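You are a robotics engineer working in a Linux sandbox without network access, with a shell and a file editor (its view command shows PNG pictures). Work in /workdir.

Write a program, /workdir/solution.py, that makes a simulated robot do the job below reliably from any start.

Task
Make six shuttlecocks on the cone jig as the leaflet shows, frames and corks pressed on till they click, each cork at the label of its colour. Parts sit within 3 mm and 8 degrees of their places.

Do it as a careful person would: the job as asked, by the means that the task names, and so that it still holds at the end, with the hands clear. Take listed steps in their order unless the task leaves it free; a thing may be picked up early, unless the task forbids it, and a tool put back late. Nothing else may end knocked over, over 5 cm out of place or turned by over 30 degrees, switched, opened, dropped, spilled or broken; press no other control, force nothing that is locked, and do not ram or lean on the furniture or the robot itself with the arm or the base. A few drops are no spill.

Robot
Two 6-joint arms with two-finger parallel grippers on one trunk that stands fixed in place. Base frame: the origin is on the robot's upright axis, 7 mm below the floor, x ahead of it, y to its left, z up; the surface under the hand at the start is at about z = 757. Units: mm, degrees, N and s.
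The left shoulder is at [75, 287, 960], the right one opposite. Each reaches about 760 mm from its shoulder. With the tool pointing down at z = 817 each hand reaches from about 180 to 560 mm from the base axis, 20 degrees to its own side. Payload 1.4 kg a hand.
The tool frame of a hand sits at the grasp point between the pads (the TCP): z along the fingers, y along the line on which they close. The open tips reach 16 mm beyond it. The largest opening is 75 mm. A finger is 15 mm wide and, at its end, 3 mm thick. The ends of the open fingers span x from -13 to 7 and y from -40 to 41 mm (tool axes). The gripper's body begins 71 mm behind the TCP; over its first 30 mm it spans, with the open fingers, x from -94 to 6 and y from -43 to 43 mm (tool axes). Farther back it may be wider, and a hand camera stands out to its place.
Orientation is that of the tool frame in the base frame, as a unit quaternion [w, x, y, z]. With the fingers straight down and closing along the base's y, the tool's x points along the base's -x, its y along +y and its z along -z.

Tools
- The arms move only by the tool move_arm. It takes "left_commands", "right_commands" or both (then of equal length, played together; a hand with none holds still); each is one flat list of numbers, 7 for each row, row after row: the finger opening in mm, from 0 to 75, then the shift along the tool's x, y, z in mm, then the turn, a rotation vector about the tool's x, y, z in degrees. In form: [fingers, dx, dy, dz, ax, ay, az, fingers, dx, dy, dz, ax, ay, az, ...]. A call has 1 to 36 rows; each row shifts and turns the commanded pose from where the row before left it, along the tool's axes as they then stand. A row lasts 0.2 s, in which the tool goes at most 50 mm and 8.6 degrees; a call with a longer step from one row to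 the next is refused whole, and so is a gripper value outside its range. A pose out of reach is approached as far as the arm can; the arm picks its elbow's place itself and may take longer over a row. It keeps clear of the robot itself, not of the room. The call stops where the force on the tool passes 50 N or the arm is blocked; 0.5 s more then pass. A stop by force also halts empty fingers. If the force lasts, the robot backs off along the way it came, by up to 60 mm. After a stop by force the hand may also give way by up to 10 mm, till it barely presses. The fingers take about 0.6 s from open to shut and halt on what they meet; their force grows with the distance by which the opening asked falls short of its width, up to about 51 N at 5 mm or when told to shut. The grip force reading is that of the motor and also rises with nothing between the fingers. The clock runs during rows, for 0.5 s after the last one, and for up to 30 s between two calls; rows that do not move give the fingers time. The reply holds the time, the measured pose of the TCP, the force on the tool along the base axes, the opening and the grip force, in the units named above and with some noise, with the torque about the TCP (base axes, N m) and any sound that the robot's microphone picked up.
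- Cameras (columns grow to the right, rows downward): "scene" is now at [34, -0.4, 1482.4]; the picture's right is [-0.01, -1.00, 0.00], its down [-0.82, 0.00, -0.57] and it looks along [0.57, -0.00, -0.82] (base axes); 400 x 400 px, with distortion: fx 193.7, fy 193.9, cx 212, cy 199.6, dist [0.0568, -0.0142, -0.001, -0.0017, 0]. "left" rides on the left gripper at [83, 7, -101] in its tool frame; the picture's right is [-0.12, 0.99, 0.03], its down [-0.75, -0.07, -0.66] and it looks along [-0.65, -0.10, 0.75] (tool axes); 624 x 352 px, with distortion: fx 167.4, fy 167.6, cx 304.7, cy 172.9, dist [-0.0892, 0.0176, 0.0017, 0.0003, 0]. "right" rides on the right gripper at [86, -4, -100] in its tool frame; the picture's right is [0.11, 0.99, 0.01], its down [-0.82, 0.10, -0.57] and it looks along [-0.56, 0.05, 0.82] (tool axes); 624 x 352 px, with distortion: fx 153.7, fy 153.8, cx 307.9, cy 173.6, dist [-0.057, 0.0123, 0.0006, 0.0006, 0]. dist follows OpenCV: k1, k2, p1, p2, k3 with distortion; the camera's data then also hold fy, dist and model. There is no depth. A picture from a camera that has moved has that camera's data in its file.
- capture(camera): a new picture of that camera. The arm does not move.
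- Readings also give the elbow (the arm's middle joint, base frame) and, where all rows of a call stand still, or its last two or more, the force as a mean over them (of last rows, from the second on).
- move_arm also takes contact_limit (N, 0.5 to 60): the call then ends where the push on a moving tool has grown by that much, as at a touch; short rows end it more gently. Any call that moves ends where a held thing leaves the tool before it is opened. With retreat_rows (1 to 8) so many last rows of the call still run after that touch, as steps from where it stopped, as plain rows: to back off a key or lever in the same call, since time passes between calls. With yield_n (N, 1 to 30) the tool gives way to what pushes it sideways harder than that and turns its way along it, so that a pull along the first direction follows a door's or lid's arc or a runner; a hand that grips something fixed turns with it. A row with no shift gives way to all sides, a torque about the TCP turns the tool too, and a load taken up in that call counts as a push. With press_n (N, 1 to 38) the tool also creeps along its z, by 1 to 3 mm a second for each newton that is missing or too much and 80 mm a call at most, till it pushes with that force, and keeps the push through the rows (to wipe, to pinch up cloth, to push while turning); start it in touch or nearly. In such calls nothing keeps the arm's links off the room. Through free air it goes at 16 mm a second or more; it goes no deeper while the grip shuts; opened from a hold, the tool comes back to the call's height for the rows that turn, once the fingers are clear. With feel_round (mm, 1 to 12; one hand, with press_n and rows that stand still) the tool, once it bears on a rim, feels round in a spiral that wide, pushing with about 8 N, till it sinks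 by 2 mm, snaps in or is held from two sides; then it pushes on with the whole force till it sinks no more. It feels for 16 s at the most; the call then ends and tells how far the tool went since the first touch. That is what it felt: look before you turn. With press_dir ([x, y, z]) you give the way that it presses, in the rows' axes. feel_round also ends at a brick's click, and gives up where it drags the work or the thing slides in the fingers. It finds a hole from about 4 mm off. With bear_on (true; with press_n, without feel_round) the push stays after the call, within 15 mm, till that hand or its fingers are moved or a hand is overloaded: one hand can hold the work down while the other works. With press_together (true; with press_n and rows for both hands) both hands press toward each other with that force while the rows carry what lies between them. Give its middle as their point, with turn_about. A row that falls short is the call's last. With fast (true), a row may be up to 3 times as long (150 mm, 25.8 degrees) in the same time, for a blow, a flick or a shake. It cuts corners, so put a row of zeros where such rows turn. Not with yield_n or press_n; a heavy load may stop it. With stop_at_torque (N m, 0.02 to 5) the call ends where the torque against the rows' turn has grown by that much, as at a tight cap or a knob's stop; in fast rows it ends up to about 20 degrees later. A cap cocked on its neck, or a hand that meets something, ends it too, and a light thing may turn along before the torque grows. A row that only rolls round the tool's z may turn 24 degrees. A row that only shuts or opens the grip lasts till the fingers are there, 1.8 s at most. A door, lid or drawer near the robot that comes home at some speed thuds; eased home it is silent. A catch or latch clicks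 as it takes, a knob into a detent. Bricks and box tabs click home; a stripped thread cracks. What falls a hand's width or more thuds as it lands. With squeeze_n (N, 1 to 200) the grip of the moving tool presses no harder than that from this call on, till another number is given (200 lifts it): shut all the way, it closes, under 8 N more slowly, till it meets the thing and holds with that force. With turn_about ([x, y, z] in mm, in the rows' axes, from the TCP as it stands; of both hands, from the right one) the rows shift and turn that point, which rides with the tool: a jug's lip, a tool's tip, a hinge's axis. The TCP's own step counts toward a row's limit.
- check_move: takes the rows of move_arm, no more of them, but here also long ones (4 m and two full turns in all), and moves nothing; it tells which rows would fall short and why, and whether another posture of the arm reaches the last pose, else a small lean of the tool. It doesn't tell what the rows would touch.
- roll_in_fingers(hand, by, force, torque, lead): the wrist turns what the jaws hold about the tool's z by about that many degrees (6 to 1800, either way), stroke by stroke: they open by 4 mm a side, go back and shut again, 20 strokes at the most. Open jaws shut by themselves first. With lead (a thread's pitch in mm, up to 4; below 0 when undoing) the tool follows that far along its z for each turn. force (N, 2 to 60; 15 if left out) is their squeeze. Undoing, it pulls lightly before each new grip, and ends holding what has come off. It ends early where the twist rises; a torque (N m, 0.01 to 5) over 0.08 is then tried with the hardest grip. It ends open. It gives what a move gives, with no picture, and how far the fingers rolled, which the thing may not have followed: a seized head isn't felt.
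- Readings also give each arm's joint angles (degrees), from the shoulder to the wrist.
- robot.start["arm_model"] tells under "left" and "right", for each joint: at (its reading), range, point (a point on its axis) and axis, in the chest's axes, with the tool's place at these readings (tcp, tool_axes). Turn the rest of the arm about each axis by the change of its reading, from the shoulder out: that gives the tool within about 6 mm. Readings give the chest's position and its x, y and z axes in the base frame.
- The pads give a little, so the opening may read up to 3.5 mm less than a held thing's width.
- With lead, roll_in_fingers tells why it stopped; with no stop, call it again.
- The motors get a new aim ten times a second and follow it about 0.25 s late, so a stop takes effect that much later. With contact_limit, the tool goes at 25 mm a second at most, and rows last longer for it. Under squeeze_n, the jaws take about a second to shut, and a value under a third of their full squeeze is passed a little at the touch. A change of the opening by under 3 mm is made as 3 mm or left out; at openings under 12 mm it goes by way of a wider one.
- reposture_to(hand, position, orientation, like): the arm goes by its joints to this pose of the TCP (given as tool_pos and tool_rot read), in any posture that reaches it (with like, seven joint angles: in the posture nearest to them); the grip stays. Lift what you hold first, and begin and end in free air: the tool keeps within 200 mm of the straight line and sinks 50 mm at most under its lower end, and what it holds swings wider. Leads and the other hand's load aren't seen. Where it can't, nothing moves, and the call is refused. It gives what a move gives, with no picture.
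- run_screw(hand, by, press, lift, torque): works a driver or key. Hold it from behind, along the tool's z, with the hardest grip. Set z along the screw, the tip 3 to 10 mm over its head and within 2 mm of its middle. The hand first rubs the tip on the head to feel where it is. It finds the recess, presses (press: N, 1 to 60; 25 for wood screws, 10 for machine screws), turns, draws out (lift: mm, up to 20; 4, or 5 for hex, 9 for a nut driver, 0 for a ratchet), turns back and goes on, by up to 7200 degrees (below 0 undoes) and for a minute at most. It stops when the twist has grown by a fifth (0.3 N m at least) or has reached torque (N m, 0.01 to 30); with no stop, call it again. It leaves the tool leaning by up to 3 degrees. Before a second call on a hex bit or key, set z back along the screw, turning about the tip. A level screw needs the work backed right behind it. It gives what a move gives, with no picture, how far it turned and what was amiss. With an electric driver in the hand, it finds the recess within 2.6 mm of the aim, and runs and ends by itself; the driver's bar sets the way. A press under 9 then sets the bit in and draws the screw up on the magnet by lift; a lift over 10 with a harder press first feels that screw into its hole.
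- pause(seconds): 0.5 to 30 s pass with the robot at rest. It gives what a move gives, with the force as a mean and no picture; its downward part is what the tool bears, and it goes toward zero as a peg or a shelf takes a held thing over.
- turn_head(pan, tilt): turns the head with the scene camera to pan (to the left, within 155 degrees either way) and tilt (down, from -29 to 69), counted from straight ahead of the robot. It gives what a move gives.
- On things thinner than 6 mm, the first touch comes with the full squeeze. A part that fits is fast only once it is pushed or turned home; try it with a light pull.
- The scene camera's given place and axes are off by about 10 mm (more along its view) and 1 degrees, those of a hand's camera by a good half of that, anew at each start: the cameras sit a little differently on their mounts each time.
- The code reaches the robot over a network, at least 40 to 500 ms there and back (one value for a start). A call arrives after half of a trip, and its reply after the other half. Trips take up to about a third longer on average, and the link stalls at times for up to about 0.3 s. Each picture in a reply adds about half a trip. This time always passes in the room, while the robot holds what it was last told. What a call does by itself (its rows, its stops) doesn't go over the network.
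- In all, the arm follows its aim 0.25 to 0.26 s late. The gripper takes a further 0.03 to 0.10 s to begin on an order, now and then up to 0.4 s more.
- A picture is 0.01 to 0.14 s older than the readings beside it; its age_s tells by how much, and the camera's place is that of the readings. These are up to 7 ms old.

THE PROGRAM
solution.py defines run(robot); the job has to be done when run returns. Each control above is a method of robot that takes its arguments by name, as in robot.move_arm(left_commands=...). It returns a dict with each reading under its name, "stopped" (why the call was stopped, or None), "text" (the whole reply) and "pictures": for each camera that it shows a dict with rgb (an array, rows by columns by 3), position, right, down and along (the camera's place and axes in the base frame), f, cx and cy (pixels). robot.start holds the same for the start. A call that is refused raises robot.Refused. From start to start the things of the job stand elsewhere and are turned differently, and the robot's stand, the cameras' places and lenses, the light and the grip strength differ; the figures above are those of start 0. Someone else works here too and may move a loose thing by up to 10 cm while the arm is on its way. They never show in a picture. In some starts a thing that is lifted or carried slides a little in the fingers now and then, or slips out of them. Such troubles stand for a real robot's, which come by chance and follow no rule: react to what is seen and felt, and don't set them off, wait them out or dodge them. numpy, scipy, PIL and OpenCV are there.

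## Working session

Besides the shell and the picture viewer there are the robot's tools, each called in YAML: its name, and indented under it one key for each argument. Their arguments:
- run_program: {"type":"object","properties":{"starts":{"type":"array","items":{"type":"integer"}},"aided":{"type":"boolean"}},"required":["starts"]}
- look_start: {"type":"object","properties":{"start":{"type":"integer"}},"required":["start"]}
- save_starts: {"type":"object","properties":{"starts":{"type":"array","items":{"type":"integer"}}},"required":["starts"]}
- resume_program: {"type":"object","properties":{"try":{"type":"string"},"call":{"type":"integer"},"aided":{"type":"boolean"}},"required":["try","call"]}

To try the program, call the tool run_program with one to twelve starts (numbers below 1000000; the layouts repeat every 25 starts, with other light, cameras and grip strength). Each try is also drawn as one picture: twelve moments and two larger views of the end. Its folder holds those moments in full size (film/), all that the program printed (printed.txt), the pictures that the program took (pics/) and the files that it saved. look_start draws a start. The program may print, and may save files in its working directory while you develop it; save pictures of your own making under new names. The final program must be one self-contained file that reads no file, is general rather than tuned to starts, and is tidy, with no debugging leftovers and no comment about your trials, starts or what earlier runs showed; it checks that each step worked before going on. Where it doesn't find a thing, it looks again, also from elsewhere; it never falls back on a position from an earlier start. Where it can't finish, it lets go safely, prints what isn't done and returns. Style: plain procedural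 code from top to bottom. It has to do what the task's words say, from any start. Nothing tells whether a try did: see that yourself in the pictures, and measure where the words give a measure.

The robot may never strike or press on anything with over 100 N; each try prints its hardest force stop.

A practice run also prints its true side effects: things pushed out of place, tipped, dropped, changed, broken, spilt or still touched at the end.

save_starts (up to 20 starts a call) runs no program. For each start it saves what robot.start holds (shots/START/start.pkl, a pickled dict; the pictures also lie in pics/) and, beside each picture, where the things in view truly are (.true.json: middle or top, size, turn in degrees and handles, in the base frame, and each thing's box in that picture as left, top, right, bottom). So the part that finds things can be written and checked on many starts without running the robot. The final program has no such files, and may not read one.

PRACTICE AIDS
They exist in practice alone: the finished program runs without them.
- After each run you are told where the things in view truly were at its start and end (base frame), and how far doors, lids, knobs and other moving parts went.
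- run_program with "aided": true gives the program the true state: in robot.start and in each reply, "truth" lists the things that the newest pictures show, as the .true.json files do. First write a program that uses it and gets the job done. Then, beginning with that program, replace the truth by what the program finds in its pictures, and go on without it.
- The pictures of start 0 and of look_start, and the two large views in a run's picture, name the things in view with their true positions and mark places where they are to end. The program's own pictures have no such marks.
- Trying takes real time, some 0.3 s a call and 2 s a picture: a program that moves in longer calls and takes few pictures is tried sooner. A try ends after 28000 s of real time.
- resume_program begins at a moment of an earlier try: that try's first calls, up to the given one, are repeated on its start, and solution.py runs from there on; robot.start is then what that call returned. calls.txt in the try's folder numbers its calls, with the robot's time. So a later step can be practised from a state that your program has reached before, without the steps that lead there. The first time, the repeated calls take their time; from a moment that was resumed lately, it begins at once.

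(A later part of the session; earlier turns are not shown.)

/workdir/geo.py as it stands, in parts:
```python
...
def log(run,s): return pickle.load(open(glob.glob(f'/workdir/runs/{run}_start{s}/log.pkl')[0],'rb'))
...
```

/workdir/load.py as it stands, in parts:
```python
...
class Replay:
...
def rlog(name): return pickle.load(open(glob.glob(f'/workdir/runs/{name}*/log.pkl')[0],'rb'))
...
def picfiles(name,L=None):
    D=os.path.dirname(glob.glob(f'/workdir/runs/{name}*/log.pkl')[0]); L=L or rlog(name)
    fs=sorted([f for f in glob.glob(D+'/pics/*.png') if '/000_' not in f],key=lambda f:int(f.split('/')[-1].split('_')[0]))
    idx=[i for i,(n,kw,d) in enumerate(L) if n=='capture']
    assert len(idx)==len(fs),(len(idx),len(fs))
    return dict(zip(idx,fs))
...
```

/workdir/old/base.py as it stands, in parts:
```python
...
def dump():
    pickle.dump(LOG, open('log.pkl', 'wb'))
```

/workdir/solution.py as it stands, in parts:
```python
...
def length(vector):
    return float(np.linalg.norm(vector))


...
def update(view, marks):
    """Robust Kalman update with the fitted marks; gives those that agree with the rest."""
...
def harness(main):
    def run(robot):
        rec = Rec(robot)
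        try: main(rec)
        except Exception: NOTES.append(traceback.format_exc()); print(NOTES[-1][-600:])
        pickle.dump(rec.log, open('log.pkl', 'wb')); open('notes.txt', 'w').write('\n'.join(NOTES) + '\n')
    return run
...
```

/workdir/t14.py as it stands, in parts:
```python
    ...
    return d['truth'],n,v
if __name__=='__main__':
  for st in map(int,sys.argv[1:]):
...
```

```bash
cd /workdir && cat src/p7_plan.py src/p8_job.py; cat dev.py xr.py b.sh n.sh
```

```text
# ---------------------------------------------------------------- planning

def raised(pose, height):
    return pose[0] + height * UP, pose[1]


def tilt_of(axes):
    return np.degrees(np.arctan2(-axes[2, 0], -axes[2, 2]))


def yaw_of(axes):
    return np.degrees(np.arctan2(-axes[0, 1], axes[1, 1]))


def stack_top(seat):
    if not seat.level:
        return PLATE_TOP + MARK['cone']
    return SEATED[KINDS[seat.level - 1]] + HEIGHT[KINDS[seat.level - 1]]


def posts(ignore=()):
    """What stands on the table and the jig, as rows of x, y, foot radius, top radius, height."""
    rows = [[*S.x[part.spot], RADIUS[part.kind], max(.62 * RADIUS[part.kind], 11.), HEIGHT[part.kind]]
            for part in standing_parts() if not any(part is other for other in ignore)]
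    rows += [[*seat_place(S.x, seat, 0.)[:2], 35., 18., stack_top(seat)] for seat in S.seats
             if not any(seat is other for other in ignore)]
    return np.array(rows) * np.r_[1, 1, [S.x[SCALE]] * 3]


def room_around(points, ignore=()):
    """How far points are from the parts, the jig, the leaflet, the wall and the robot's deck."""
    x, y, z = points.T
    px, py, foot, top, height = posts(ignore).T[..., None]
    beside = np.hypot(x - px, y - py) - foot + (foot - top) * np.clip(z / height, 0, 1)
    gaps = [np.hypot(np.maximum(beside, 0), np.maximum(z - height, 0)).min(0)]
    on_plate = (points - on_jig(S.x, np.r_[PLATE_MIDDLE, 0])) @ rot([0, 0, S.x[JIG][2]])
    gaps.append((np.abs(on_plate) - np.r_[PLATE_HALF, PLATE_TOP] * S.x[SCALE]).max(1))
    gaps.append(np.polyval(S.wall, x) + 25 - y)
    gaps.append(np.maximum(x - 160, z - 100))
    if S.leaflet:
        behind, along, _ = ((points - S.leaflet[0]) @ S.leaflet[1]).T
        gaps.append(np.max([z * np.sin(LEAFLET_LEAN) - behind * np.cos(LEAFLET_LEAN), behind - 220,
                            np.abs(along) - LEAFLET_HALF_WIDTH * S.x[SCALE]], 0) - 4)
    return np.min(gaps, 0)


def camera_ball(hand):
    place, axes = mount_of(hand, S.x[ARM[hand]][MOUNT])
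    return np.r_[place - 6 * axes[:, 2], 12.]


def hand_balls(hand, opening):
    """Balls that stand for the gripper and its camera: x, y, z in the tool frame, and radius."""
    finger = [(0, 1.5, 12, 2), (3, 4, -12, 4), (-28, 2, -12, 3), (-50, 3, -39, 3), (-4, 15, -52, 10)]
    body = [(x, 43, z, 2) for x in (-94, -44, 6) for z in (-71, -110, -160)]
    half = np.vstack([np.add(finger, [0, opening / 2, 0, 0]), body])
    camera = camera_ball(hand)
    return np.vstack([half, half * [1, -1, 1, 1], [(6, 0, -71, 2), (45, 0, -120, 12)],
                      camera + np.outer([-8, 0, 8], [0, 1, 0, 0])])


def clearance(hand, pose, opening, ignore=()):
    balls = hand_balls(hand, opening)
    return (room_around(pose[0] + balls[:, :3] @ pose[1].T, ignore) - balls[:, 3]).min()


def grip_pose(hand, kind, foot, tilt, yaw):
    """The tool's pose for holding an upright part; higher if the camera would meet the table."""
    axes = tool_axes(yaw, tilt)
    ahead = np.interp(tilt, [0, 10, 20, 32, 45, 55], [7, 5, 3, 1.5, .3, -.5])
    tips = foot + TIP_HEIGHT[kind] * S.x[SCALE] * UP - ahead * rot([0, 0, np.radians(yaw)])[:, 0]
    pose = tips - axes @ TIP_CORNER, axes
    return raised(pose, np.clip(-camera_height(hand, pose), 0, TIP_RISE[kind] * S.x[SCALE]))


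def camera_height(hand, pose):
    ball = camera_ball(hand)
    return pose[0][2] + pose[1][2] @ ball[:3] - ball[3]


def best_yaw(hand, kind, foot, tilt, ignore):
    """The cost and the yaw of the best way to hold a part here with this tilt."""
    best = np.inf, 0.
    for swing in (0, 15, -15, 30, -30, 50, -50, 70, -70):
        cost = abs(swing) * (.03 + tilt / 300)
        if cost >= best[0]:
            break
        yaw = bearing(hand, foot) + swing
        pose = grip_pose(hand, kind, foot, tilt, yaw)
        spare = min(spare_reach(hand, *raised(pose, height)) for height in (0, 20))
        if spare < 2:
            if spare > -100 and not swing:
                break
            continue
        room = clearance(hand, pose, OPEN_WIDTH[kind] * S.x[SCALE], ignore)
        if room > 4 and camera_height(hand, pose) > -4:
            best = min(best, (cost + .7 * max(16 - room, 0) + .5 * max(16 - spare, 0), yaw))
    return best


def ways_to(kind, foot, ignore, most_tilt=90.):
    """For each hand and tilt that can hold a part here: the cost and the yaw."""
    ways = {}
    for hand in HANDS:
        distance = length((foot - shoulder(hand))[:2])
        for tilt in TILTS:
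            if tilt <= most_tilt and distance < 520 + 4.5 * tilt:
                cost, yaw = best_yaw(hand, kind, foot, tilt, ignore)
                if cost < np.inf:
                    ways[hand, tilt] = cost + (tilt - 14) ** 2 / 60, yaw
    return ways


def ways_to_part(part):
    return ways_to(part.kind, part_place(S.x, part), [part])


def ways_to_seat(seat):
    kind = KINDS[seat.level]
    ways = ways_to(kind, seat_place(S.x, seat, SEATED[kind]), [seat], 52.)
    least = min((tilt for _, tilt in ways), default=0)
    return {key: way for key, way in ways.items() if key[1] <= max(32, least + 4)}


def suits(part, seat):
    return part.kind != 'cork' or colour_of(part.hue) == colour_of(S.label_hues[seat.column])


def choose(parts, seats):
    """Shares the parts out to the seats; gives the first part, its seat, and the ways to both."""
    picks, drops = [ways_to_part(part) for part in parts], [ways_to_seat(seat) for seat in seats]
    costs = np.full((len(parts), len(seats)), 1e4)
    for i, j in np.ndindex(costs.shape):
        if suits(parts[i], seats[j]):
            direct = [picks[i][key][0] + drops[j][key][0] for key in picks[i] if key in drops[j]]
            costs[i, j] = min(direct + [60. if picks[i] else 300.]) + 100 * (parts[i].failures + seats[j].failures)
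    i, j = min(zip(*linear_sum_assignment(costs)), key=lambda pair: costs[pair] - seats[pair[1]].row)
    return (parts[i], seats[j], picks[i], drops[j]) if costs[i, j] < 1e4 else None


def free_spot(hand, tilt, part, taker):
    """A bare place where this hand can set a part down and the taker can get it easily."""
    grid = np.array([[x, y, 5.] for x in range(260, 620, 20) for y in range(-420, 361, 20)])
    room = room_around(grid, [part]) - RADIUS[part.kind]
    awkward = sum(np.maximum(np.abs(np.linalg.norm((grid - shoulder(who))[:, :2], axis=1) - 400) - 70, 0)
                  for who in (hand, taker))
    costs = awkward / 8 + np.maximum(60 - room, 0) / 4 + np.linalg.norm(grid[:, :2] - S.x[part.spot], axis=1) / 60
    options = []
    for index in [index for index in np.argsort(costs) if room[index] > 15][:120]:
        if options and costs[index] > min(options)[0]:
            break
        foot = grid[index] * [1, 1, 0]
        cost, yaw = best_yaw(hand, part.kind, foot, tilt, [part])
        cost += min(best_yaw(taker, part.kind, foot, lean, [part])[0] for lean in (20, 32))
        options.append((costs[index] + cost, index, yaw))
    cost, index, yaw = min(options, default=(np.inf, 0, 0))
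    return (grid[index] * [1, 1, 0], yaw) if cost < np.inf else None


def aloft(hand, place, yaw, tilt):
    """A pose over a place, high enough to pass over everything and leaning as its reach needs."""
    for lean in np.arange(tilt, tilt + 45, 3):
        axes = tool_axes(yaw, lean)
        below = max(18., -camera_height(hand, (np.zeros(3), axes)), -axes[2] @ S.held.foot if S.held else 0)
        pose = np.r_[place[:2], max(place[2], posts()[:, 4].max() + below + 22)], axes
        if spare_reach(hand, *pose) > 4:
            return pose
        if lean > max(tilt, 30):
            place = place + 10 * unit(np.r_[(shoulder(hand) - place)[:2], 0])
    return pose


def route(hand, goal):
    """Poses that lead up, over everything and round the leaflet, and down to the goal."""
    def polar(pose):
        swing = bearing(hand, pose[0])
        return np.array([length((pose[0] - shoulder(hand))[:2]), swing, pose[0][2],
                         (yaw_of(pose[1]) - swing + 180) % 360 - 180, tilt_of(pose[1])])

    start, end = polar(tool_pose(hand)), polar(goal)
    count = int(max(np.abs(end - start) / [35, 4, 35, 6, 6])) + 2
    poses = []
    for index, (radius, swing, height, yaw, tilt) in enumerate(np.linspace(start, end, count)):
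        for back in range(0, 200 if 0 < index < count - 1 else 1, 15):
            place = shoulder(hand) * [1, 1, 0] + rot([0, 0, np.radians(swing)]) @ [radius - back, 0, height]
            pose = aloft(hand, place, swing + yaw, tilt)
            if clearance(hand, pose, 60.) > 12 or radius - back < 350:
                break
        poses.append(pose)
    return poses + [goal]


# ---------------------------------------------------------------- looking around

def park(hand):
    if S.busy == hand:
        place = np.array([260., 320. if hand == 'left' else -400., 310.])
        move(hand, *route(hand, (place, tool_axes(bearing(hand, place), 25.))))
        S.busy = None


def travel(hand, goal, fine=True):
    """Takes a hand over the table to a pose, with the other one out of its way."""
    if S.busy not in (None, hand):
        park(S.busy)
    S.busy = hand
    return move(hand, *route(hand, goal), fine=fine)


def look(hand):
    """Takes a picture with a hand's camera and brings the map and the held part up to date."""
    view = capture(hand)
    free = free_pixels(view)
    if S.held:
        follow_held(view, free)
    return observe(view, free)


def follow_held(view, free):
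    """Notes how the held part has shifted in the fingers, and masks it in the picture."""
    held, shape = S.held, shape_of(S.held.part.kind)
    place, axes = mount_of(view.camera, S.x[ARM[view.camera]][MOUNT])
    mark = MARK[held.part.kind] * S.x[SCALE]
    centre, part_axes = (held.foot + mark * held.axes[:, 2] - place) @ axes, axes.T @ held.axes
    hide(free, outline(view.lens, shape, centre, part_axes))


def overview():
    """Looks for the lost parts with the head camera, both arms out of its view."""
    park(S.busy or 'left')
    view = capture('scene')
    observe(view)
    x_low, x_high, y_low = 170, 860, -680
    spots = [spot for spot in spot_parts(view, whiteness(view))
             if spot[0] > .55 and x_low < spot[2][0] < x_high and spot[2][1] > y_low]
    for part in standing_parts():
        near = [spot for spot in spots if length(spot[2][:2] - S.x[part.spot]) < 14]
        spots = [spot for spot in spots if not any(spot is other for other in near)]
        if not near:
            part.state = 'lost'
    for kind in KINDS:
        lost = [part for part in S.parts if part.kind == kind and part.state == 'lost']
        for part, spot in zip(lost, [spot for spot in spots if spot[1] == kind]):
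            enter(part, spot[2], 30.)
            part.hue = np.zeros(3)
    observe(view)
    return view


def survey():
    """Maps the table from the head, then from each hand, which also measures the arms' errors."""
    for hand in HANDS:
        place = np.array([260., 320. if hand == 'left' else -400., 310.])
        move(hand, (place, tool_axes(bearing(hand, place), 25.)))
    for pan, tilt in ((0, 58), (8, 52), (-8, 62)):
        S.reply = S.robot.turn_head(pan=pan, tilt=tilt)
        view = capture('scene')
        if find_jig(view):
            break
    else:
        return False
    find_surroundings(view)
    overview()
    for hand in HANDS:
        views, S.busy = [], hand
        for x, y, z, tilt, swing in ((400, 250, 210, 10, -15), (420, 100, 170, 10, 0),
                                     (330, 150, 130, 20, 25), (430, 300, 130, 5, -20)):
            place = np.array([x, y * SIDE[hand], z], float)
            move(hand, (place, tool_axes(bearing(hand, place) + swing * SIDE[hand], tilt)))
            views.append(capture(hand))
        S.x[ARM[hand]][MOUNT] = find_mount(hand, views)
        for hand_view in views:
            observe(hand_view)
        park(hand)
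    find_surroundings(view)
    overview()
    return True


# ---------------------------------------------------------------- handling the parts

def off_by(hand, pose):
    return tool_pose(hand)[0] - pose[0]


def lower(hand, pose):
    goal = as_read(hand, *pose)
    return command(hand, glide(hand, goal[0] - S.aim[hand][0]) + [goal])


def holding(hand):
    return S.reply[hand + '_opening'] > .6 * S.held.width


def sees(hand, part):
    return any(mark.part is part for mark in look(hand))


def visit(hand, part, tilt, yaw):
    """Brings the open hand over a part; tells whether the part is still there."""
    S.opening[hand] = OPEN_WIDTH['crown'] * S.x[SCALE]
    pose = grip_pose(hand, part.kind, part_place(S.x, part), tilt, yaw)
    height = max(35., HEIGHT[part.kind] + 45 - camera_height(hand, pose))
    back = rot([0, 0, np.radians(bearing(hand, pose[0]))])[:, 0] * (spare_reach(hand, *raised(pose, height)) < 5)
    travel(hand, (pose[0] + height * UP - 12 * back, pose[1]))
    if sees(hand, part):
        return True
    loosen(part.spot, 8.)
    if not sees(hand, part):
        part.state = 'lost'
    return part.state == 'standing'


def pick(hand, part, tilt, yaw):
    """Grips a standing part and lifts it a little; tells whether the hand has it."""
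    def grip():
        return grip_pose(hand, kind, part_place(S.x, part), tilt, yaw)

    kind, scale, colour = part.kind, S.x[SCALE], colour_of(part.hue)
    if not visit(hand, part, tilt, yaw) or colour_of(part.hue) != colour:
        return False
    S.opening[hand] = OPEN_WIDTH[kind] * scale
    for _ in range(4):
        move(hand, raised(grip(), 20. if kind == 'cork' else 13.), step=10., fine=True)
        look(hand)
        if part.misses > 1:
            part.state = 'lost'
            return False
        if not part.misses and length(off_by(hand, grip())[:2]) < 1.5:
            break
    lower(hand, raised(grip(), -LANDING[kind]))
    for _ in range(3):
        if abs(off_by(hand, raised(grip(), -LANDING[kind] / 2))[2]) > 1.5:
            move(hand, raised(grip(), -LANDING[kind]), fine=True)
    say('pick', kind, hand, tilt, part_place(S.x, part)[:2], 'off', off_by(hand, grip()))
    set_opening(hand, 0.)
    width = S.reply[hand + '_opening']
    if abs(width - GRIP_WIDTH[kind] * scale) > 2.5:
        say('BAD WIDTH', width)
        set_opening(hand, OPEN_WIDTH['crown'] * scale)
        move(hand, raised(grip(), 35.), step=10.)
        loosen(part.spot, 5.)
        part.failures += 1
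        return False
    loosen(part.spot, 1.5)
    look(hand)
    place, axes = tool_pose(hand)
    part.state = 'held'
    S.held = SimpleNamespace(part=part, width=width, foot=(part_place(S.x, part) - place) @ axes,
                             axes=axes.T @ rot([0, 0, np.radians(yaw_of(axes))]))
    move(hand, raised((place, axes), 25.), step=10.)
    return True


def carry_pose(foot, yaw):
    """The tool's pose that has the held part upright with its foot at a place."""
    axes = rot([0, 0, np.radians(yaw)]) @ S.held.axes.T
    return foot - axes @ S.held.foot, axes


def let_go(hand):
    """Opens the hand and rises straight off the part."""
    kind, S.held = S.held.part.kind, None
    set_opening(hand, max(OPEN_WIDTH[kind], 36.) * S.x[SCALE])
    pose = tool_pose(hand)
    move(hand, raised(pose, 18.), aloft(hand, pose[0] + 35 * UP, yaw_of(pose[1]), tilt_of(pose[1])), step=12.)


def lose_held(hand):
    say('LOST', S.held.part.kind, S.reply['stopped'])
    S.held.part.state = 'lost'
    let_go(hand)


def set_down(hand, foot, yaw):
    """Stands the held part on the table."""
    part = S.held.part
    travel(hand, carry_pose(foot + 25 * UP, yaw))
    if not holding(hand):
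        return lose_held(hand)
    look(hand)
    move(hand, carry_pose(foot + 9 * UP, yaw), step=10., fine=True)
    lower(hand, carry_pose(foot - 1.5 * UP, yaw))
    place, axes = tool_pose(hand)
    enter(part, place + axes @ S.held.foot, 3.)
    let_go(hand)
    say('set down', foot, sees(hand, part))


def insert(hand, seat, yaw):
    """Lowers the held part onto its seat, trying places around it until the part sinks in."""
    def home():
        return carry_pose(seat_place(S.x, seat, SEATED[kind]), yaw)

    kind = S.held.part.kind
    perched, entered = PERCHED[kind] * S.x[SCALE], ENTERED[kind] * S.x[SCALE]
    travel(hand, raised(home(), 40. if kind == 'crown' else 22.))
    for attempt in range(24):
        if not holding(hand):
            return False
        look(hand)
        aside = rot([0, 0, 2.4 * attempt])[:, 0] * .55 * np.sqrt(max(attempt - 1, 0))
        for _ in range(3):
            move(hand, (home()[0] + aside + (perched + 4.5) * UP, home()[1]), step=8., fine=True)
            look(hand)
            if length((off_by(hand, home()) - aside)[:2]) < .9:
                break
        a = off_by(hand, home())
        rim = as_read(hand, home()[0] + aside + (perched - 2) * UP, home()[1])
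        q = inverse(hand, *rim)[0]
        q = q + strain(hand, q, S.held.foot, -1.1 * UP)
        command(hand, glide(hand, rim[0] - S.aim[hand][0]) + shiver(hand, q, 10))
        say('  peck', attempt, a, off_by(hand, home()))
        if holding(hand) and off_by(hand, home())[2] < (perched + entered) / 2:
            return True
    return False


def press(hand):
    """Pushes the held part straight down, harder and harder; tells whether it clicked."""
    q, start, clicks = read_joints(hand, S.reply), tool_pose(hand), S.clicks
    down = strain(hand, q, S.held.foot, -UP)
    outward = strain(hand, q, S.held.foot, rot([0, 0, q[0]])[:, 0])
    for force in PRESS_FORCES:
        lean = max(force * down[3] - WRIST_STRAIN, 0) / -outward[3]
        pushed = command(hand, [forward(hand, q + force * down + lean * outward)] * 3, step=12.)
        if not pushed or S.clicks > clicks or length(off_by(hand, start)) > 7 + .6 * force:
            break
    say('  press', force, S.clicks > clicks, off_by(hand, start), S.reply.get(hand + '_mean force'), lean, S.reply['stopped'])
    if pushed:
        command(hand, [forward(hand, q + share * (force * down + lean * outward)) for share in (.75, .5, .25, 0, 0)])
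    return S.clicks > clicks


def fit_part(hand, seat, yaw):
    """Puts the held part on a seat and presses it home."""
    part = S.held.part
    for _ in range(3):
        if insert(hand, seat, yaw) and (part.kind == 'crown' or press(hand)):
            part.state = 'fitted'
            seat.level += 1
            let_go(hand)
            say('fitted', part.kind, seat.row, seat.column, [round(m.fit.score, 2) for m in look(hand) if m.seat is seat])
            return
        if not holding(hand):
            return lose_held(hand)
    seat.failures += 1
    set_down(hand, *(free_spot(hand, tilt_of(tool_pose(hand)[1]), part, hand) or (part_place(S.x, part), yaw)))


def relay(part, picks, taker):
    """Moves a part to a place from which the taker can fit it."""
    for hand, tilt in sorted(picks, key=picks.get)[:4]:
        spot = free_spot(hand, tilt, part, taker)
        if spot:
            if pick(hand, part, tilt, picks[hand, tilt][1]):
                set_down(hand, *spot)
            return
    part.failures += 1


def work_step():
    """Does the next piece of work in the leaflet's order; tells whether there was any."""
    seats = [seat for seat in S.seats if seat.level < len(KINDS) and seat.failures < 3]
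    if not seats:
        return False
    level = min(seat.level for seat in seats)
    seats = [seat for seat in seats if seat.level == level]
    if any(part.state == 'lost' or part.state == 'standing' and part.misses > 4 for part in S.parts):
        say('OVERVIEW', [(part.kind, part.state, part.misses, S.x[part.spot]) for part in S.parts if part.state == 'lost' or part.misses > 4])
        overview()
        for part in S.parts:
            part.misses = 0
    parts = [part for part in standing_parts() if part.kind == KINDS[level] and part.failures < 4]
    for part in parts:
        if part.kind == 'cork' and not colour_of(part.hue):
            picks = ways_to_part(part)
            part.failures += .5
            if picks:
                hand, tilt = min(picks, key=picks.get)
                visit(hand, part, tilt, picks[hand, tilt][1])
                return True
    choice = choose(parts, seats) if parts else None
    if not choice:
        for seat in seats:
            seat.failures += 1
        return True
    part, seat, picks, drops = choice
    direct = {key: picks[key][0] + drops[key][0] for key in picks if key in drops}
    if direct:
        hand, tilt = min(direct, key=direct.get)
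        if pick(hand, part, tilt, picks[hand, tilt][1]):
            fit_part(hand, seat, drops[hand, tilt][1])
    elif drops:
        relay(part, picks, min(drops, key=drops.get)[0])
    else:
        seat.failures += 1
    return True


def run(robot):
    begin(robot)
    if not survey():
        print('Not done: the cone jig was not found.')
        return
    for _ in range(90):
        if not work_step():
            break
    park(S.busy or 'left')
    for seat in S.seats:
        if seat.level < len(KINDS):
            print('Not done: the %s cone at the %s label lacks: %s.' % (
                'far' if seat.row > 0 else 'near', colour_of(S.label_hues[seat.column]), ', '.join(KINDS[seat.level:])))


# ---------------------------------------------------------------- development harness
import pickle, traceback, time
np.set_printoptions(suppress=True, linewidth=200, precision=1)
class Rec:
    def __init__(s, robot):
        s.robot, s.start, s.Refused, s.log = robot, robot.start, robot.Refused, []
        s.note('start', {}, robot.start)
    def note(s, name, kw, r):
        d = dict(r); d['pictures'] = {c: {k: v for k, v in p.items() if k != 'rgb'} for c, p in (r.get('pictures') or {}).items()}
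        if r.get('truth'): s.truth = r['truth']
        s.log.append((name, kw, d))
    def __getattr__(s, name):
        def call(**kw):
            r = getattr(s.robot, name)(**kw); s.note(name, kw, r); return r
        return call
NOTES = []
def say(*a):
    NOTES.append('[%d] ' % (len(S.robot.log) - 1) + ' '.join('%.2f' % v if isinstance(v, (float, np.floating)) else str(v) for v in a))
def harness(main):
    def run(robot):
        rec = Rec(robot)
        try: main(rec)
        except Exception: NOTES.append(traceback.format_exc()); print(NOTES[-1][-600:])
        pickle.dump(rec.log, open('log.pkl', 'wb')); open('notes.txt', 'w').write('\n'.join(NOTES) + '\n')
    return run
run = harness(run)
#!/bin/bash
cd /workdir; cat src/p*.py dev.py "$@" > solution.py; python3 -c "import solution"
#!/bin/bash
sed 's/array//g; s/np.float64//g; s/\.0\b//g; s/  */ /g' /workdir/runs/$1*/notes.txt | cut -c1-${2:-220}
```

```bash
cd /workdir && ls runs | tail -8 && ./n.sh 015_start1 | sed 's/[][,()]//g' | head -30; cat load.py m.py
```

```text
010_start0
011_start4
012_start6
013_start0
013_start4
014_start6
015_start1
015_start6
29 pick crown left 16 486.3 265.7 off -1.2 -0.6 0.7
37 peck 0 -0.7 -0.5 10.2 -0.9 0.1 0.5
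40 fitted crown 45.00 95.00 0.66
48 OVERVIEW 'crown' 'lost' 2 318.9 160.2
54 OVERVIEW 'crown' 'lost' 2 319.7 159.7
60 OVERVIEW 'crown' 'lost' 2 319.8 159.7
69 OVERVIEW 'crown' 'lost' 2 319.3 159.8
75 OVERVIEW 'crown' 'lost' 2 319.8 159.7
81 OVERVIEW 'crown' 'lost' 2 319.8 159.7
91 OVERVIEW 'crown' 'lost' 2 319.3 159.7
97 OVERVIEW 'crown' 'lost' 2 320.  159.8
103 OVERVIEW 'crown' 'lost' 2 320.  159.8
109 OVERVIEW 'crown' 'lost' 2 320.  159.8
115 OVERVIEW 'crown' 'lost' 2 320.  159.7
121 OVERVIEW 'crown' 'lost' 2 320.  159.8
127 OVERVIEW 'crown' 'lost' 2 320.  159.8
136 OVERVIEW 'crown' 'lost' 2 319.4 159.7
142 OVERVIEW 'crown' 'lost' 2 320.  159.8
151 OVERVIEW 'crown' 'lost' 2 319.6 159.7
157 OVERVIEW 'crown' 'lost' 2 320.  159.7
163 OVERVIEW 'crown' 'lost' 2 320.  159.7
169 OVERVIEW 'crown' 'lost' 2 320.  159.7
175 OVERVIEW 'crown' 'lost' 2 319.9 159.7
184 OVERVIEW 'crown' 'lost' 2 319.4 159.8
190 OVERVIEW 'crown' 'lost' 2 320.  159.7
196 OVERVIEW 'crown' 'lost' 2 319.9 159.7
202 OVERVIEW 'crown' 'lost' 2 320.  159.7
208 OVERVIEW 'crown' 'lost' 2 319.9 159.7
214 OVERVIEW 'crown' 'lost' 2 320.  159.7
220 OVERVIEW 'crown' 'lost' 2 320.  159.7
import glob
for _f in sorted(glob.glob('/workdir/src/p*.py')): exec(compile(open(_f).read(),_f,'exec'))
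from geo import log, shots, save, grid, start
np.set_printoptions(suppress=True,linewidth=200)
KIND={'feather crown':'crown','nylon frame':'frame'}
class Replay:
    def __init__(s,d): s.start=d
    def capture(s,camera): return s.d
def view_of(d):
    S.robot.d=d; S.reply=d; return capture(list(d['pictures'])[0])
import pickle
def rlog(name): return pickle.load(open(glob.glob(f'/workdir/runs/{name}*/log.pkl')[0],'rb'))
def commands(L,h):
    p,R=read_pose(h,L[0][2]); out=[]
    for i,(n,kw,d) in enumerate(L):
        if n=='move_arm' and h+'_commands' in kw:
            for r in np.reshape(kw[h+'_commands'],(-1,7)): p=p+R@r[1:4].round(1); R=R@rot(np.radians(r[4:].round(2)))
            out.append((i,p,R,d))
    return out
def plot(series,w=300,hh=130,title='',ylim=None):
    im=np.full((hh,w,3),255,np.uint8); A=np.concatenate([np.asarray(s,float) for s in series]); lo,hi=ylim or (A.min(),A.max()+1e-9)
    Y=lambda v:int(hh-5-(v-lo)/(hi-lo)*(hh-10))
    cv2.line(im,(0,Y(0)),(w,Y(0)),(200,200,200))
    for s,c in zip(series,[(200,0,0),(0,0,220),(0,150,0),(0,0,0),(200,120,0),(150,0,150)]):
        pts=np.array([[int(3+i*(w-6)/max(len(s)-1,1)),Y(v)] for i,v in enumerate(s)],np.int32); cv2.polylines(im,[pts],False,c,1,cv2.LINE_AA)
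        for p in pts: cv2.circle(im,tuple(map(int,p)),1,c,-1)
    cv2.putText(im,'%s %.2f..%.2f'%(title,lo,hi),(3,10),0,.35,(0,0,0)); cv2.rectangle(im,(0,0),(w-1,hh-1),(0,0,0)); return im
import os
def picfiles(name,L=None):
    D=os.path.dirname(glob.glob(f'/workdir/runs/{name}*/log.pkl')[0]); L=L or rlog(name)
    fs=sorted([f for f in glob.glob(D+'/pics/*.png') if '/000_' not in f],key=lambda f:int(f.split('/')[-1].split('_')[0]))
    idx=[i for i,(n,kw,d) in enumerate(L) if n=='capture']
    assert len(idx)==len(fs),(len(idx),len(fs))
    return dict(zip(idx,fs))
def jac(h,q):
    p,R=forward(h,q); return np.array([np.r_[(forward(h,q+d)[0]-p)/1000,turn_of(forward(h,q+d)[1]@R.T)]*1e5 for d in np.eye(6)*1e-5]).T
# python3 m.py RUN scale cols idx,a-b [crop]
exec(open('/workdir/load.py').read())
import sys
def mont(run,sc,sel,crop):
    P=picfiles(run); ims=[]
    for part in sel.split(','):
        a,b=(part.split('-')*2)[:2] if '-' not in part else part.split('-')
        for i in P:
            if int(a)<=i<=int(b):
                im=cv2.imread(P[i]); im=im[::-1,::-1] if 'scene' not in P[i] else cv2.resize(im[90:316],(624,352),interpolation=cv2.INTER_CUBIC)
                if crop: im=im[crop[1]:crop[3],crop[0]:crop[2]]
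                im=cv2.resize(im,None,fx=sc,fy=sc,interpolation=cv2.INTER_CUBIC); cv2.putText(im,str(i),(3,14),0,.5,(0,255,255),1); ims.append(im)
    return ims
a=sys.argv; crop=list(map(int,a[5].split(','))) if len(a)>5 else None
cv2.imwrite('/workdir/v/a.png',grid([im for r,s in zip(a[1].split('+'),a[4].split('+')) for im in mont(r,float(a[2]),s,crop)],int(a[3])))
```

```bash
cd /workdir && ./n.sh 015_start6 | sed 's/[][,()]//g' | head -70; ls runs/015_start6*/ ; ls runs/015_start6*/pics | wc -l; du -sh runs
```

```text
29 pick crown left 12 403.4 258.5 off -0.7 0.2 -0. 
37 peck 0  0. -0.7 10.7 -0.7 0.6 0.5
40 fitted crown 45.00 95.00 0.72
47 OVERVIEW 'crown' 'lost' 2  346.8 -217.5
55 OVERVIEW 'crown' 'lost' 2  346.9 -217.7
63 OVERVIEW 'crown' 'lost' 2  346.9 -217.8
71 OVERVIEW 'crown' 'lost' 2  347.  -217.8
79 OVERVIEW 'crown' 'lost' 2  346.9 -217.9
87 OVERVIEW 'crown' 'lost' 2  346.9 -218. 
95 OVERVIEW 'crown' 'lost' 2  346.9 -217.9
103 OVERVIEW 'crown' 'lost' 2  347.  -218.2
111 OVERVIEW 'crown' 'lost' 2  347. -218.
119 OVERVIEW 'crown' 'lost' 2  347.1 -218.1
127 OVERVIEW 'crown' 'lost' 2  347.1 -218.2
135 OVERVIEW 'crown' 'lost' 2  347.  -218.2
143 OVERVIEW 'crown' 'lost' 2  347.1 -218.2
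151 OVERVIEW 'crown' 'lost' 2  347.2 -218.1
159 OVERVIEW 'crown' 'lost' 2  347.1 -218.3
167 OVERVIEW 'crown' 'lost' 2  347.1 -218.3
175 OVERVIEW 'crown' 'lost' 2  347.2 -218.3
183 OVERVIEW 'crown' 'lost' 2  347.2 -218.3
191 OVERVIEW 'crown' 'lost' 2  347.1 -218.4
199 OVERVIEW 'crown' 'lost' 2  347.1 -218.4
207 OVERVIEW 'crown' 'lost' 2  347.2 -218.4
215 OVERVIEW 'crown' 'lost' 2  347.2 -218.4
223 OVERVIEW 'crown' 'lost' 2  347.3 -218.4
231 OVERVIEW 'crown' 'lost' 2  347.3 -218.5
239 OVERVIEW 'crown' 'lost' 2  347.2 -218.5
247 OVERVIEW 'crown' 'lost' 2  347.2 -218.5
255 OVERVIEW 'crown' 'lost' 2  347.2 -218.6
263 OVERVIEW 'crown' 'lost' 2  347.4 -218.5
271 OVERVIEW 'crown' 'lost' 2  347.3 -218.6
279 OVERVIEW 'crown' 'lost' 2  347.2 -218.5
287 OVERVIEW 'crown' 'lost' 2  347.5 -218.6
295 OVERVIEW 'crown' 'lost' 2  347.4 -218.7
303 OVERVIEW 'crown' 'lost' 2  347.3 -218.6
311 OVERVIEW 'crown' 'lost' 2  347.4 -218.6
319 OVERVIEW 'crown' 'lost' 2  347.3 -218.6
327 OVERVIEW 'crown' 'lost' 2  347.3 -218.8
335 OVERVIEW 'crown' 'lost' 2  347.5 -218.7
343 OVERVIEW 'crown' 'lost' 2  347.4 -218.6
351 OVERVIEW 'crown' 'lost' 2  347.3 -218.6
359 OVERVIEW 'crown' 'lost' 2  347.4 -218.8
367 OVERVIEW 'crown' 'lost' 2  347.2 -218.8
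375 OVERVIEW 'crown' 'lost' 2  347.4 -218.8
383 OVERVIEW 'crown' 'lost' 2  347.4 -218.7
391 OVERVIEW 'crown' 'lost' 2  347.4 -218.9
399 OVERVIEW 'crown' 'lost' 2  347.4 -218.7
407 OVERVIEW 'crown' 'lost' 2  347.4 -218.9
415 OVERVIEW 'crown' 'lost' 2  347.4 -218.8
423 OVERVIEW 'crown' 'lost' 2  347.4 -218.9
431 OVERVIEW 'crown' 'lost' 2  347.5 -218.9
439 OVERVIEW 'crown' 'lost' 2  347.4 -218.9
447 OVERVIEW 'crown' 'lost' 2  347.4 -219. 
455 OVERVIEW 'crown' 'lost' 2  347.4 -218.9
463 OVERVIEW 'crown' 'lost' 2  347.5 -219. 
471 OVERVIEW 'crown' 'lost' 2  347.4 -219. 
479 OVERVIEW 'crown' 'lost' 2  347.5 -219. 
487 OVERVIEW 'crown' 'lost' 2  347.3 -219. 
495 OVERVIEW 'crown' 'lost' 2  347.5 -219. 
503 OVERVIEW 'crown' 'lost' 2  347.4 -218.9
511 OVERVIEW 'crown' 'lost' 2  347.4 -218.9
519 OVERVIEW 'crown' 'lost' 2  347.4 -219. 
527 OVERVIEW 'crown' 'lost' 2  347.4 -219. 
535 OVERVIEW 'crown' 'lost' 2  347.4 -219. 
543 OVERVIEW 'crown' 'lost' 2  347.4 -219.1
551 OVERVIEW 'crown' 'lost' 2  347.4 -219. 
559 OVERVIEW 'crown' 'lost' 2  347.5 -218.9
567 OVERVIEW 'crown' 'lost' 2  347.4 -219.1
575 OVERVIEW 'crown' 'lost' 2  347.4 -219.1
calls.txt
film
film.png
log.pkl
notes.txt
pics
printed.txt
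solution.py
818
709M	runs
```

```bash
cd /workdir && python3 m.py 015_start6+015_start1 1 2 41-47+41-48 && df -h /workdir | tail -1
```

```text
/dev/vda        252G  2.1G   80G   3% /
```

View /workdir/v/a.png

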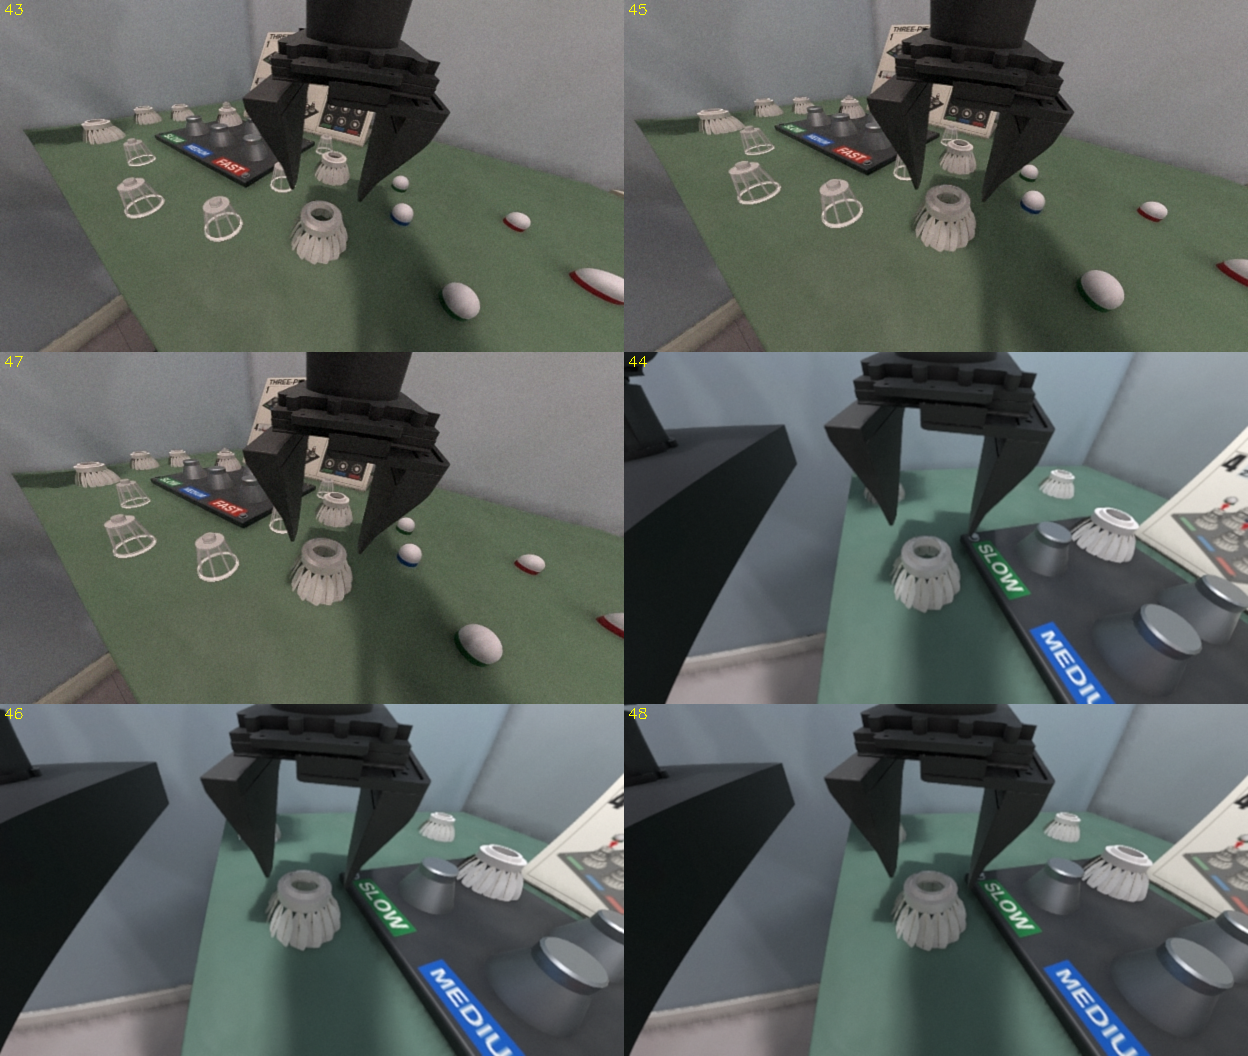

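```bash
cd /workdir && cat > rp.py <<'EOF'
# offline replay of a run with its own solution.py, giving state snapshots before each observe
import glob,os,pickle,copy,cv2,types,numpy as np
def replay(name,upto):
    D=os.path.dirname(glob.glob(f'/workdir/runs/{name}*/log.pkl')[0]); L=pickle.load(open(D+'/log.pkl','rb'))
    fs=sorted([f for f in glob.glob(D+'/pics/*.png') if '/000_' not in f],key=lambda f:int(f.split('/')[-1].split('_')[0]))
    P=dict(zip([i for i,(n,kw,d) in enumerate(L) if n=='capture'],fs))
    src=open(D+'/solution.py').read().replace('run = harness(run)','')
    g={}; exec(compile(src,D+'/solution.py','exec'),g); g['say']=lambda *a:None
    class Stop(Exception): pass
    class R:
        Refused=RuntimeError
        def __init__(s): s.i=0; s.start=L[0][2]
        def __getattr__(s,n):
            def call(**kw):
                s.i+=1
                if s.i>upto or s.i>=len(L): raise Stop
                assert L[s.i][0]==n,(s.i,n,L[s.i][0])
                d=copy.deepcopy(L[s.i][2])
                if n=='capture': d['pictures'][kw['camera']]['rgb']=cv2.imread(P[s.i])[...,::-1]
                return d
            return call
    r=R(); snaps={}; ob=g['observe']; cap=g['capture']
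    def capture(c):
        v=cap(c); v.idx=r.i; return v
    def observe(view,free=None):
        S=g['S']; snaps[view.idx]=pickle.dumps({k:v for k,v in vars(S).items() if k not in('robot','lens')}); return ob(view,free)
    g['observe']=observe; g['capture']=capture
    try: g['run'](r)
    except Stop: pass
    pickle.dump(snaps,open(D+'/snaps.pkl','wb'))
if __name__=='__main__':
    import sys; replay(sys.argv[1],int(sys.argv[2]))
EOF
time python3 rp.py 015_start6 48; python3 rp.py 015_start1 49
cat >> load.py <<'EOF'
_C={}
def restore(name,idx):
    """sets S as it was before the picture idx was observed; gives the view"""
    if name not in _C:
        _C.clear(); D=os.path.dirname(glob.glob(f'/workdir/runs/{name}*/log.pkl')[0]); L=rlog(name); _C[name]=L,picfiles(name,L),pickle.load(open(D+'/snaps.pkl','rb')); S.lens={}
    L,P,SN=_C[name]
    if idx is None: return sorted(SN)
    vars(S).update(pickle.loads(SN[idx])); keep=S.reply
    d=dict(L[idx][2]); c=L[idx][1]['camera']; d['pictures']={c:dict(d['pictures'][c],rgb=cv2.imread(P[idx])[...,::-1])}
    S.robot=Replay(L[0][2]); S.robot.d=d
    S.reply=next(L[j][2] for j in range(idx,-1,-1) if L[j][0]!='capture'); v=capture(c); S.reply=keep; return v
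EOF
cat > t20.py <<'EOF'
exec(open('load.py').read())
_fit=fit
def fit(view,free,shape,c,a,**k):
    r=_fit(view,free,shape,c,a,**k)
    if r: print('   %s%d d=%.0f sc=%.2f'%(shape[0][0],len(shape),length(c),r.score),end='')
    return r
for n,I in (('015_start6',(24,26,29,40,43,45,47)),('015_start1',(24,26,40,44,46,48))):
    for i in restore(n,None):
        if i>20: v=restore(n,i); print(n,i,end=''); observe(v); print()
EOF
python3 t20.py | cut -c1-230
```

```text
015_start6 22   skirt4 d=218 sc=0.82   drum2 d=231 sc=0.95   skirt4 d=268 sc=0.85   drum2 d=268 sc=0.93   ring5 d=288 sc=0.86   ring5 d=292 sc=0.84   drum2 d=311 sc=0.94   skirt2 d=344 sc=0.79   label1 d=356 sc=0.81   drum2 d=364 
015_start6 24   ring5 d=763 sc=0.81   ring5 d=782 sc=0.88   ring5 d=790 sc=0.85   skirt4 d=803 sc=0.97   skirt2 d=810 sc=0.95   skirt2 d=814 sc=0.96   label1 d=814 sc=0.92   label1 d=818 sc=0.86   skirt4 d=821 sc=0.97   ring5 d=82
015_start6 26   skirt4 d=133 sc=0.80   skirt4 d=166 sc=0.73   skirt4 d=208 sc=0.80   ring5 d=214 sc=0.84   label1 d=220 sc=0.75   skirt2 d=229 sc=0.76   label1 d=281 sc=0.82   skirt2 d=288 sc=0.68   skirt2 d=343 sc=0.73   label1 d
015_start6 28   skirt4 d=112 sc=0.74   skirt4 d=150 sc=0.59   skirt4 d=195 sc=0.77   ring5 d=201 sc=0.84   label1 d=206 sc=0.73   skirt2 d=219 sc=0.71   label1 d=270 sc=0.81   skirt2 d=280 sc=0.62   skirt2 d=336 sc=0.74   label1 d
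015_start6 31   skirt4 d=100 sc=0.72   skirt4 d=141 sc=0.42   skirt4 d=188 sc=0.76   ring5 d=192 sc=0.84   label1 d=197 sc=0.73   skirt2 d=213 sc=0.62   label1 d=264 sc=0.81   skirt2 d=276 sc=0.59   skirt2 d=332 sc=0.72   label1 d
015_start6 34   skirt2 d=144 sc=0.93   skirt2 d=174 sc=0.02   skirt2 d=185 sc=0.77   skirt2 d=210 sc=0.88   label1 d=215 sc=0.54   skirt4 d=223 sc=0.75   skirt2 d=255 sc=0.40   skirt2 d=274 sc=0.63   ring5 d=276 sc=0.84   label1 d
015_start6 36   skirt2 d=115 sc=0.92   skirt2 d=151 sc=0.03   skirt2 d=163 sc=0.70   skirt2 d=191 sc=0.85   label1 d=191 sc=0.41   skirt2 d=239 sc=0.51   skirt2 d=259 sc=0.55   label1 d=259 sc=0.51   ring5 d=260 sc=0.82   ring5 d=
015_start6 40   skirt2 d=135 sc=0.93   skirt4 d=164 sc=0.72   skirt2 d=178 sc=0.77   skirt2 d=204 sc=0.86   label1 d=207 sc=0.48   skirt4 d=218 sc=0.70   skirt2 d=250 sc=0.54   skirt2 d=269 sc=0.61   ring5 d=271 sc=0.83   label1 d
015_start6 43   skirt4 d=161 sc=0.55   ring5 d=196 sc=0.81   drum2 d=203 sc=0.90   drum2 d=240 sc=0.93   ring5 d=243 sc=0.86   skirt4 d=269 sc=0.78   ring5 d=271 sc=0.85   label1 d=291 sc=0.81   drum2 d=303 sc=0.95   skirt2 d=305 
015_start6 45   skirt4 d=147 sc=0.39   ring5 d=182 sc=0.83   drum2 d=189 sc=0.87   drum2 d=229 sc=0.91   ring5 d=261 sc=0.83   skirt4 d=261 sc=0.71   label1 d=282 sc=0.82   drum2 d=294 sc=0.92   skirt2 d=298 sc=0.71   ring5 d=354 
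015_start6 47   skirt4 d=146 sc=0.36   ring5 d=182 sc=0.83   drum2 d=189 sc=0.87   drum2 d=228 sc=0.91   skirt4 d=260 sc=0.74   ring5 d=261 sc=0.82   label1 d=281 sc=0.82   drum2 d=293 sc=0.91   skirt2 d=298 sc=0.71   ring5 d=353 
015_start1 22   drum2 d=213 sc=0.96   ring5 d=220 sc=0.91   drum2 d=243 sc=0.97   ring5 d=254 sc=0.84   skirt4 d=271 sc=0.83   drum2 d=287 sc=0.93   ring5 d=302 sc=0.90   ring5 d=304 sc=0.89   ring5 d=343 sc=0.90   skirt2 d=350 sc
015_start1 24   skirt4 d=726 sc=0.93   skirt4 d=749 sc=0.89   ring5 d=750 sc=0.66   skirt4 d=770 sc=0.89   ring5 d=772 sc=0.80   skirt2 d=777 sc=0.87   skirt2 d=779 sc=0.88   label1 d=781 sc=0.91   label1 d=784 sc=0.93   skirt2 d=
015_start1 26   skirt4 d=144 sc=0.60   skirt2 d=179 sc=0.77   skirt2 d=233 sc=0.67   ring5 d=268 sc=0.87   skirt4 d=285 sc=0.83   skirt2 d=302 sc=0.71   skirt2 d=384 sc=0.72
015_start1 28   skirt4 d=129 sc=0.60   skirt2 d=168 sc=0.67   skirt2 d=224 sc=0.60   ring5 d=258 sc=0.84   skirt4 d=278 sc=0.90   skirt2 d=295 sc=0.71   skirt2 d=379 sc=0.51
015_start1 31   skirt4 d=121 sc=0.33   skirt2 d=163 sc=0.57   skirt2 d=221 sc=0.56   ring5 d=254 sc=0.81   skirt4 d=275 sc=0.91   skirt2 d=292 sc=0.46
015_start1 34   skirt2 d=152 sc=0.06   skirt2 d=172 sc=0.57   skirt2 d=197 sc=0.81   skirt2 d=255 sc=0.62   skirt4 d=267 sc=0.79   skirt2 d=273 sc=0.61   ring5 d=342 sc=0.72   ring5 d=406 sc=0.88
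015_start1 36   skirt2 d=132 sc=0.05   skirt2 d=154 sc=0.55   skirt2 d=182 sc=0.66   skirt4 d=254 sc=0.73   skirt2 d=262 sc=0.52   ring5 d=331 sc=0.69   ring5 d=397 sc=0.77
015_start1 40   skirt4 d=144 sc=0.66   skirt2 d=168 sc=0.65   skirt2 d=195 sc=0.76   skirt2 d=253 sc=0.73   skirt4 d=264 sc=0.79   skirt2 d=271 sc=0.49   ring5 d=340 sc=0.74   ring5 d=405 sc=0.85
015_start1 44   skirt4 d=167 sc=0.50   label1 d=180 sc=0.45   skirt2 d=196 sc=0.70   label1 d=207 sc=0.62   skirt2 d=221 sc=0.49   skirt2 d=280 sc=0.60   skirt4 d=296 sc=0.71   skirt4 d=460 sc=0.86
015_start1 46   skirt4 d=152 sc=0.36   label1 d=162 sc=0.44   skirt2 d=185 sc=0.64   label1 d=192 sc=0.60   skirt2 d=211 sc=0.46   skirt4 d=289 sc=0.69   skirt4 d=455 sc=0.87
015_start1 48   skirt4 d=152 sc=0.36   label1 d=163 sc=0.44   skirt2 d=185 sc=0.62   label1 d=192 sc=0.60   skirt2 d=212 sc=0.42   skirt4 d=289 sc=0.67   skirt4 d=456 sc=0.86
real	0m9.181s
user	0m14.075s
sys	0m0.080s
```

```bash
cd /workdir && python3 m.py 015_start6+015_start1 4 3 28,31,45+28,31,46 265,150,385,260
```

```text
(no output)
```

View /workdir/v/a.png

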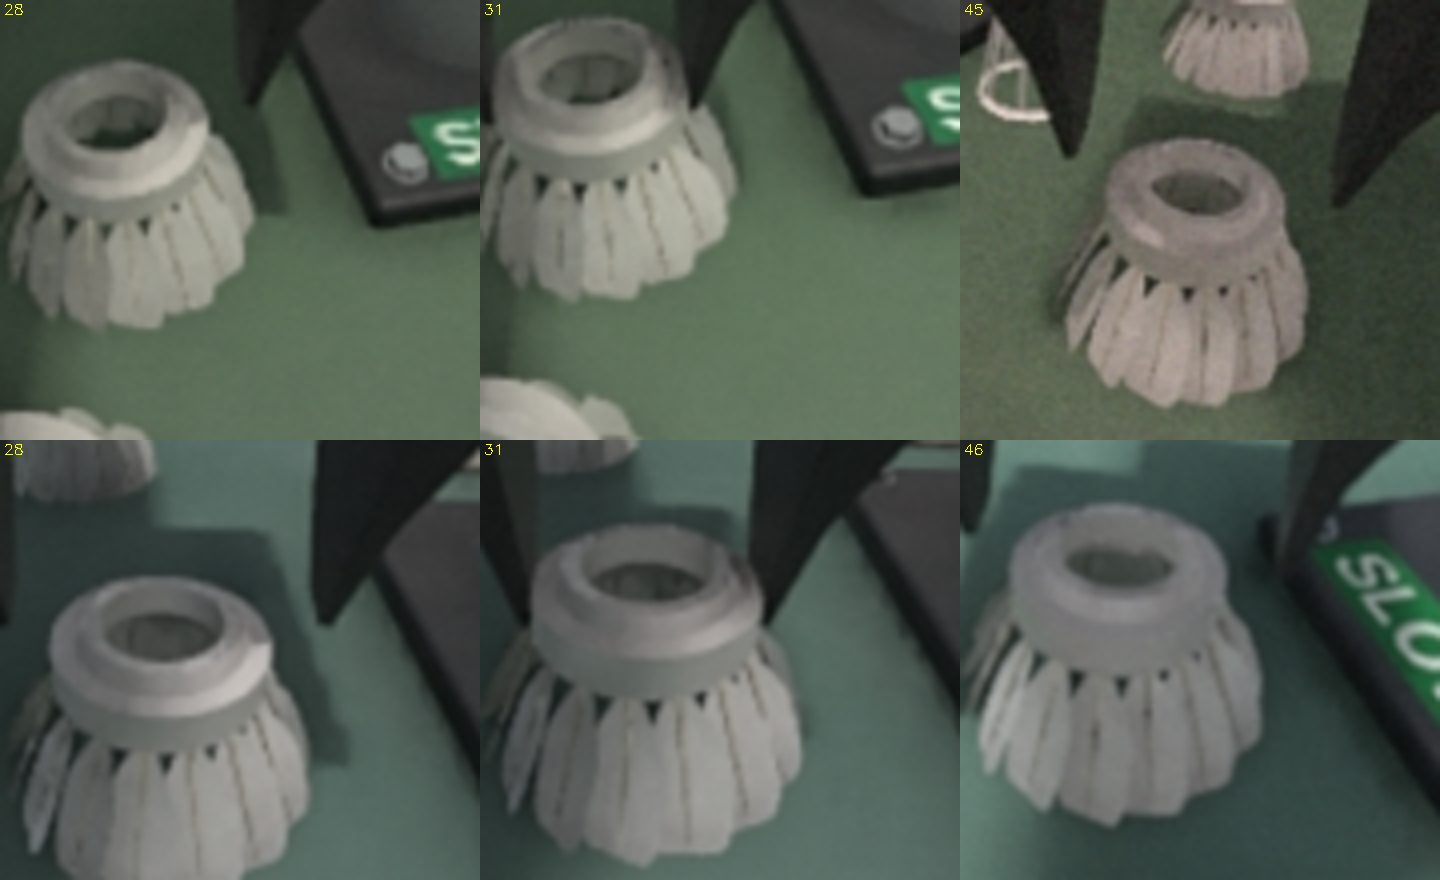

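```bash
cd /workdir && time python3 rp.py 015_start6 2000; ./n.sh 015_start6 | grep -v OVERV | sed 's/[][,()]//g' | awk '{print $1,$2,$3}' | grep -E 'pick|fitted' | tr '\n' ';'
```

```text
Not done: the far cone at the green label lacks: cork.
Not done: the far cone at the blue label lacks: cork.
Not done: the near cone at the green label lacks: cork.
Not done: the near cone at the blue label lacks: cork.
Not done: the near cone at the red label lacks: cork.
29 pick crown;40 fitted crown;666 pick crown;677 fitted crown;685 pick crown;696 fitted crown;701 pick crown;714 fitted crown;719 pick crown;730 fitted crown;736 pick crown;751 fitted crown;756 pick frame;772 fitted frame;778 pick frame;798 fitted frame;803 pick frame;820 fitted frame;825 pick frame;841 fitted frame;847 pick frame;864 fitted frame;869 pick frame;887 fitted frame;894 pick cork;912 fitted cork;
real	2m46.123s
user	4m30.887s
sys	0m0.434s
```

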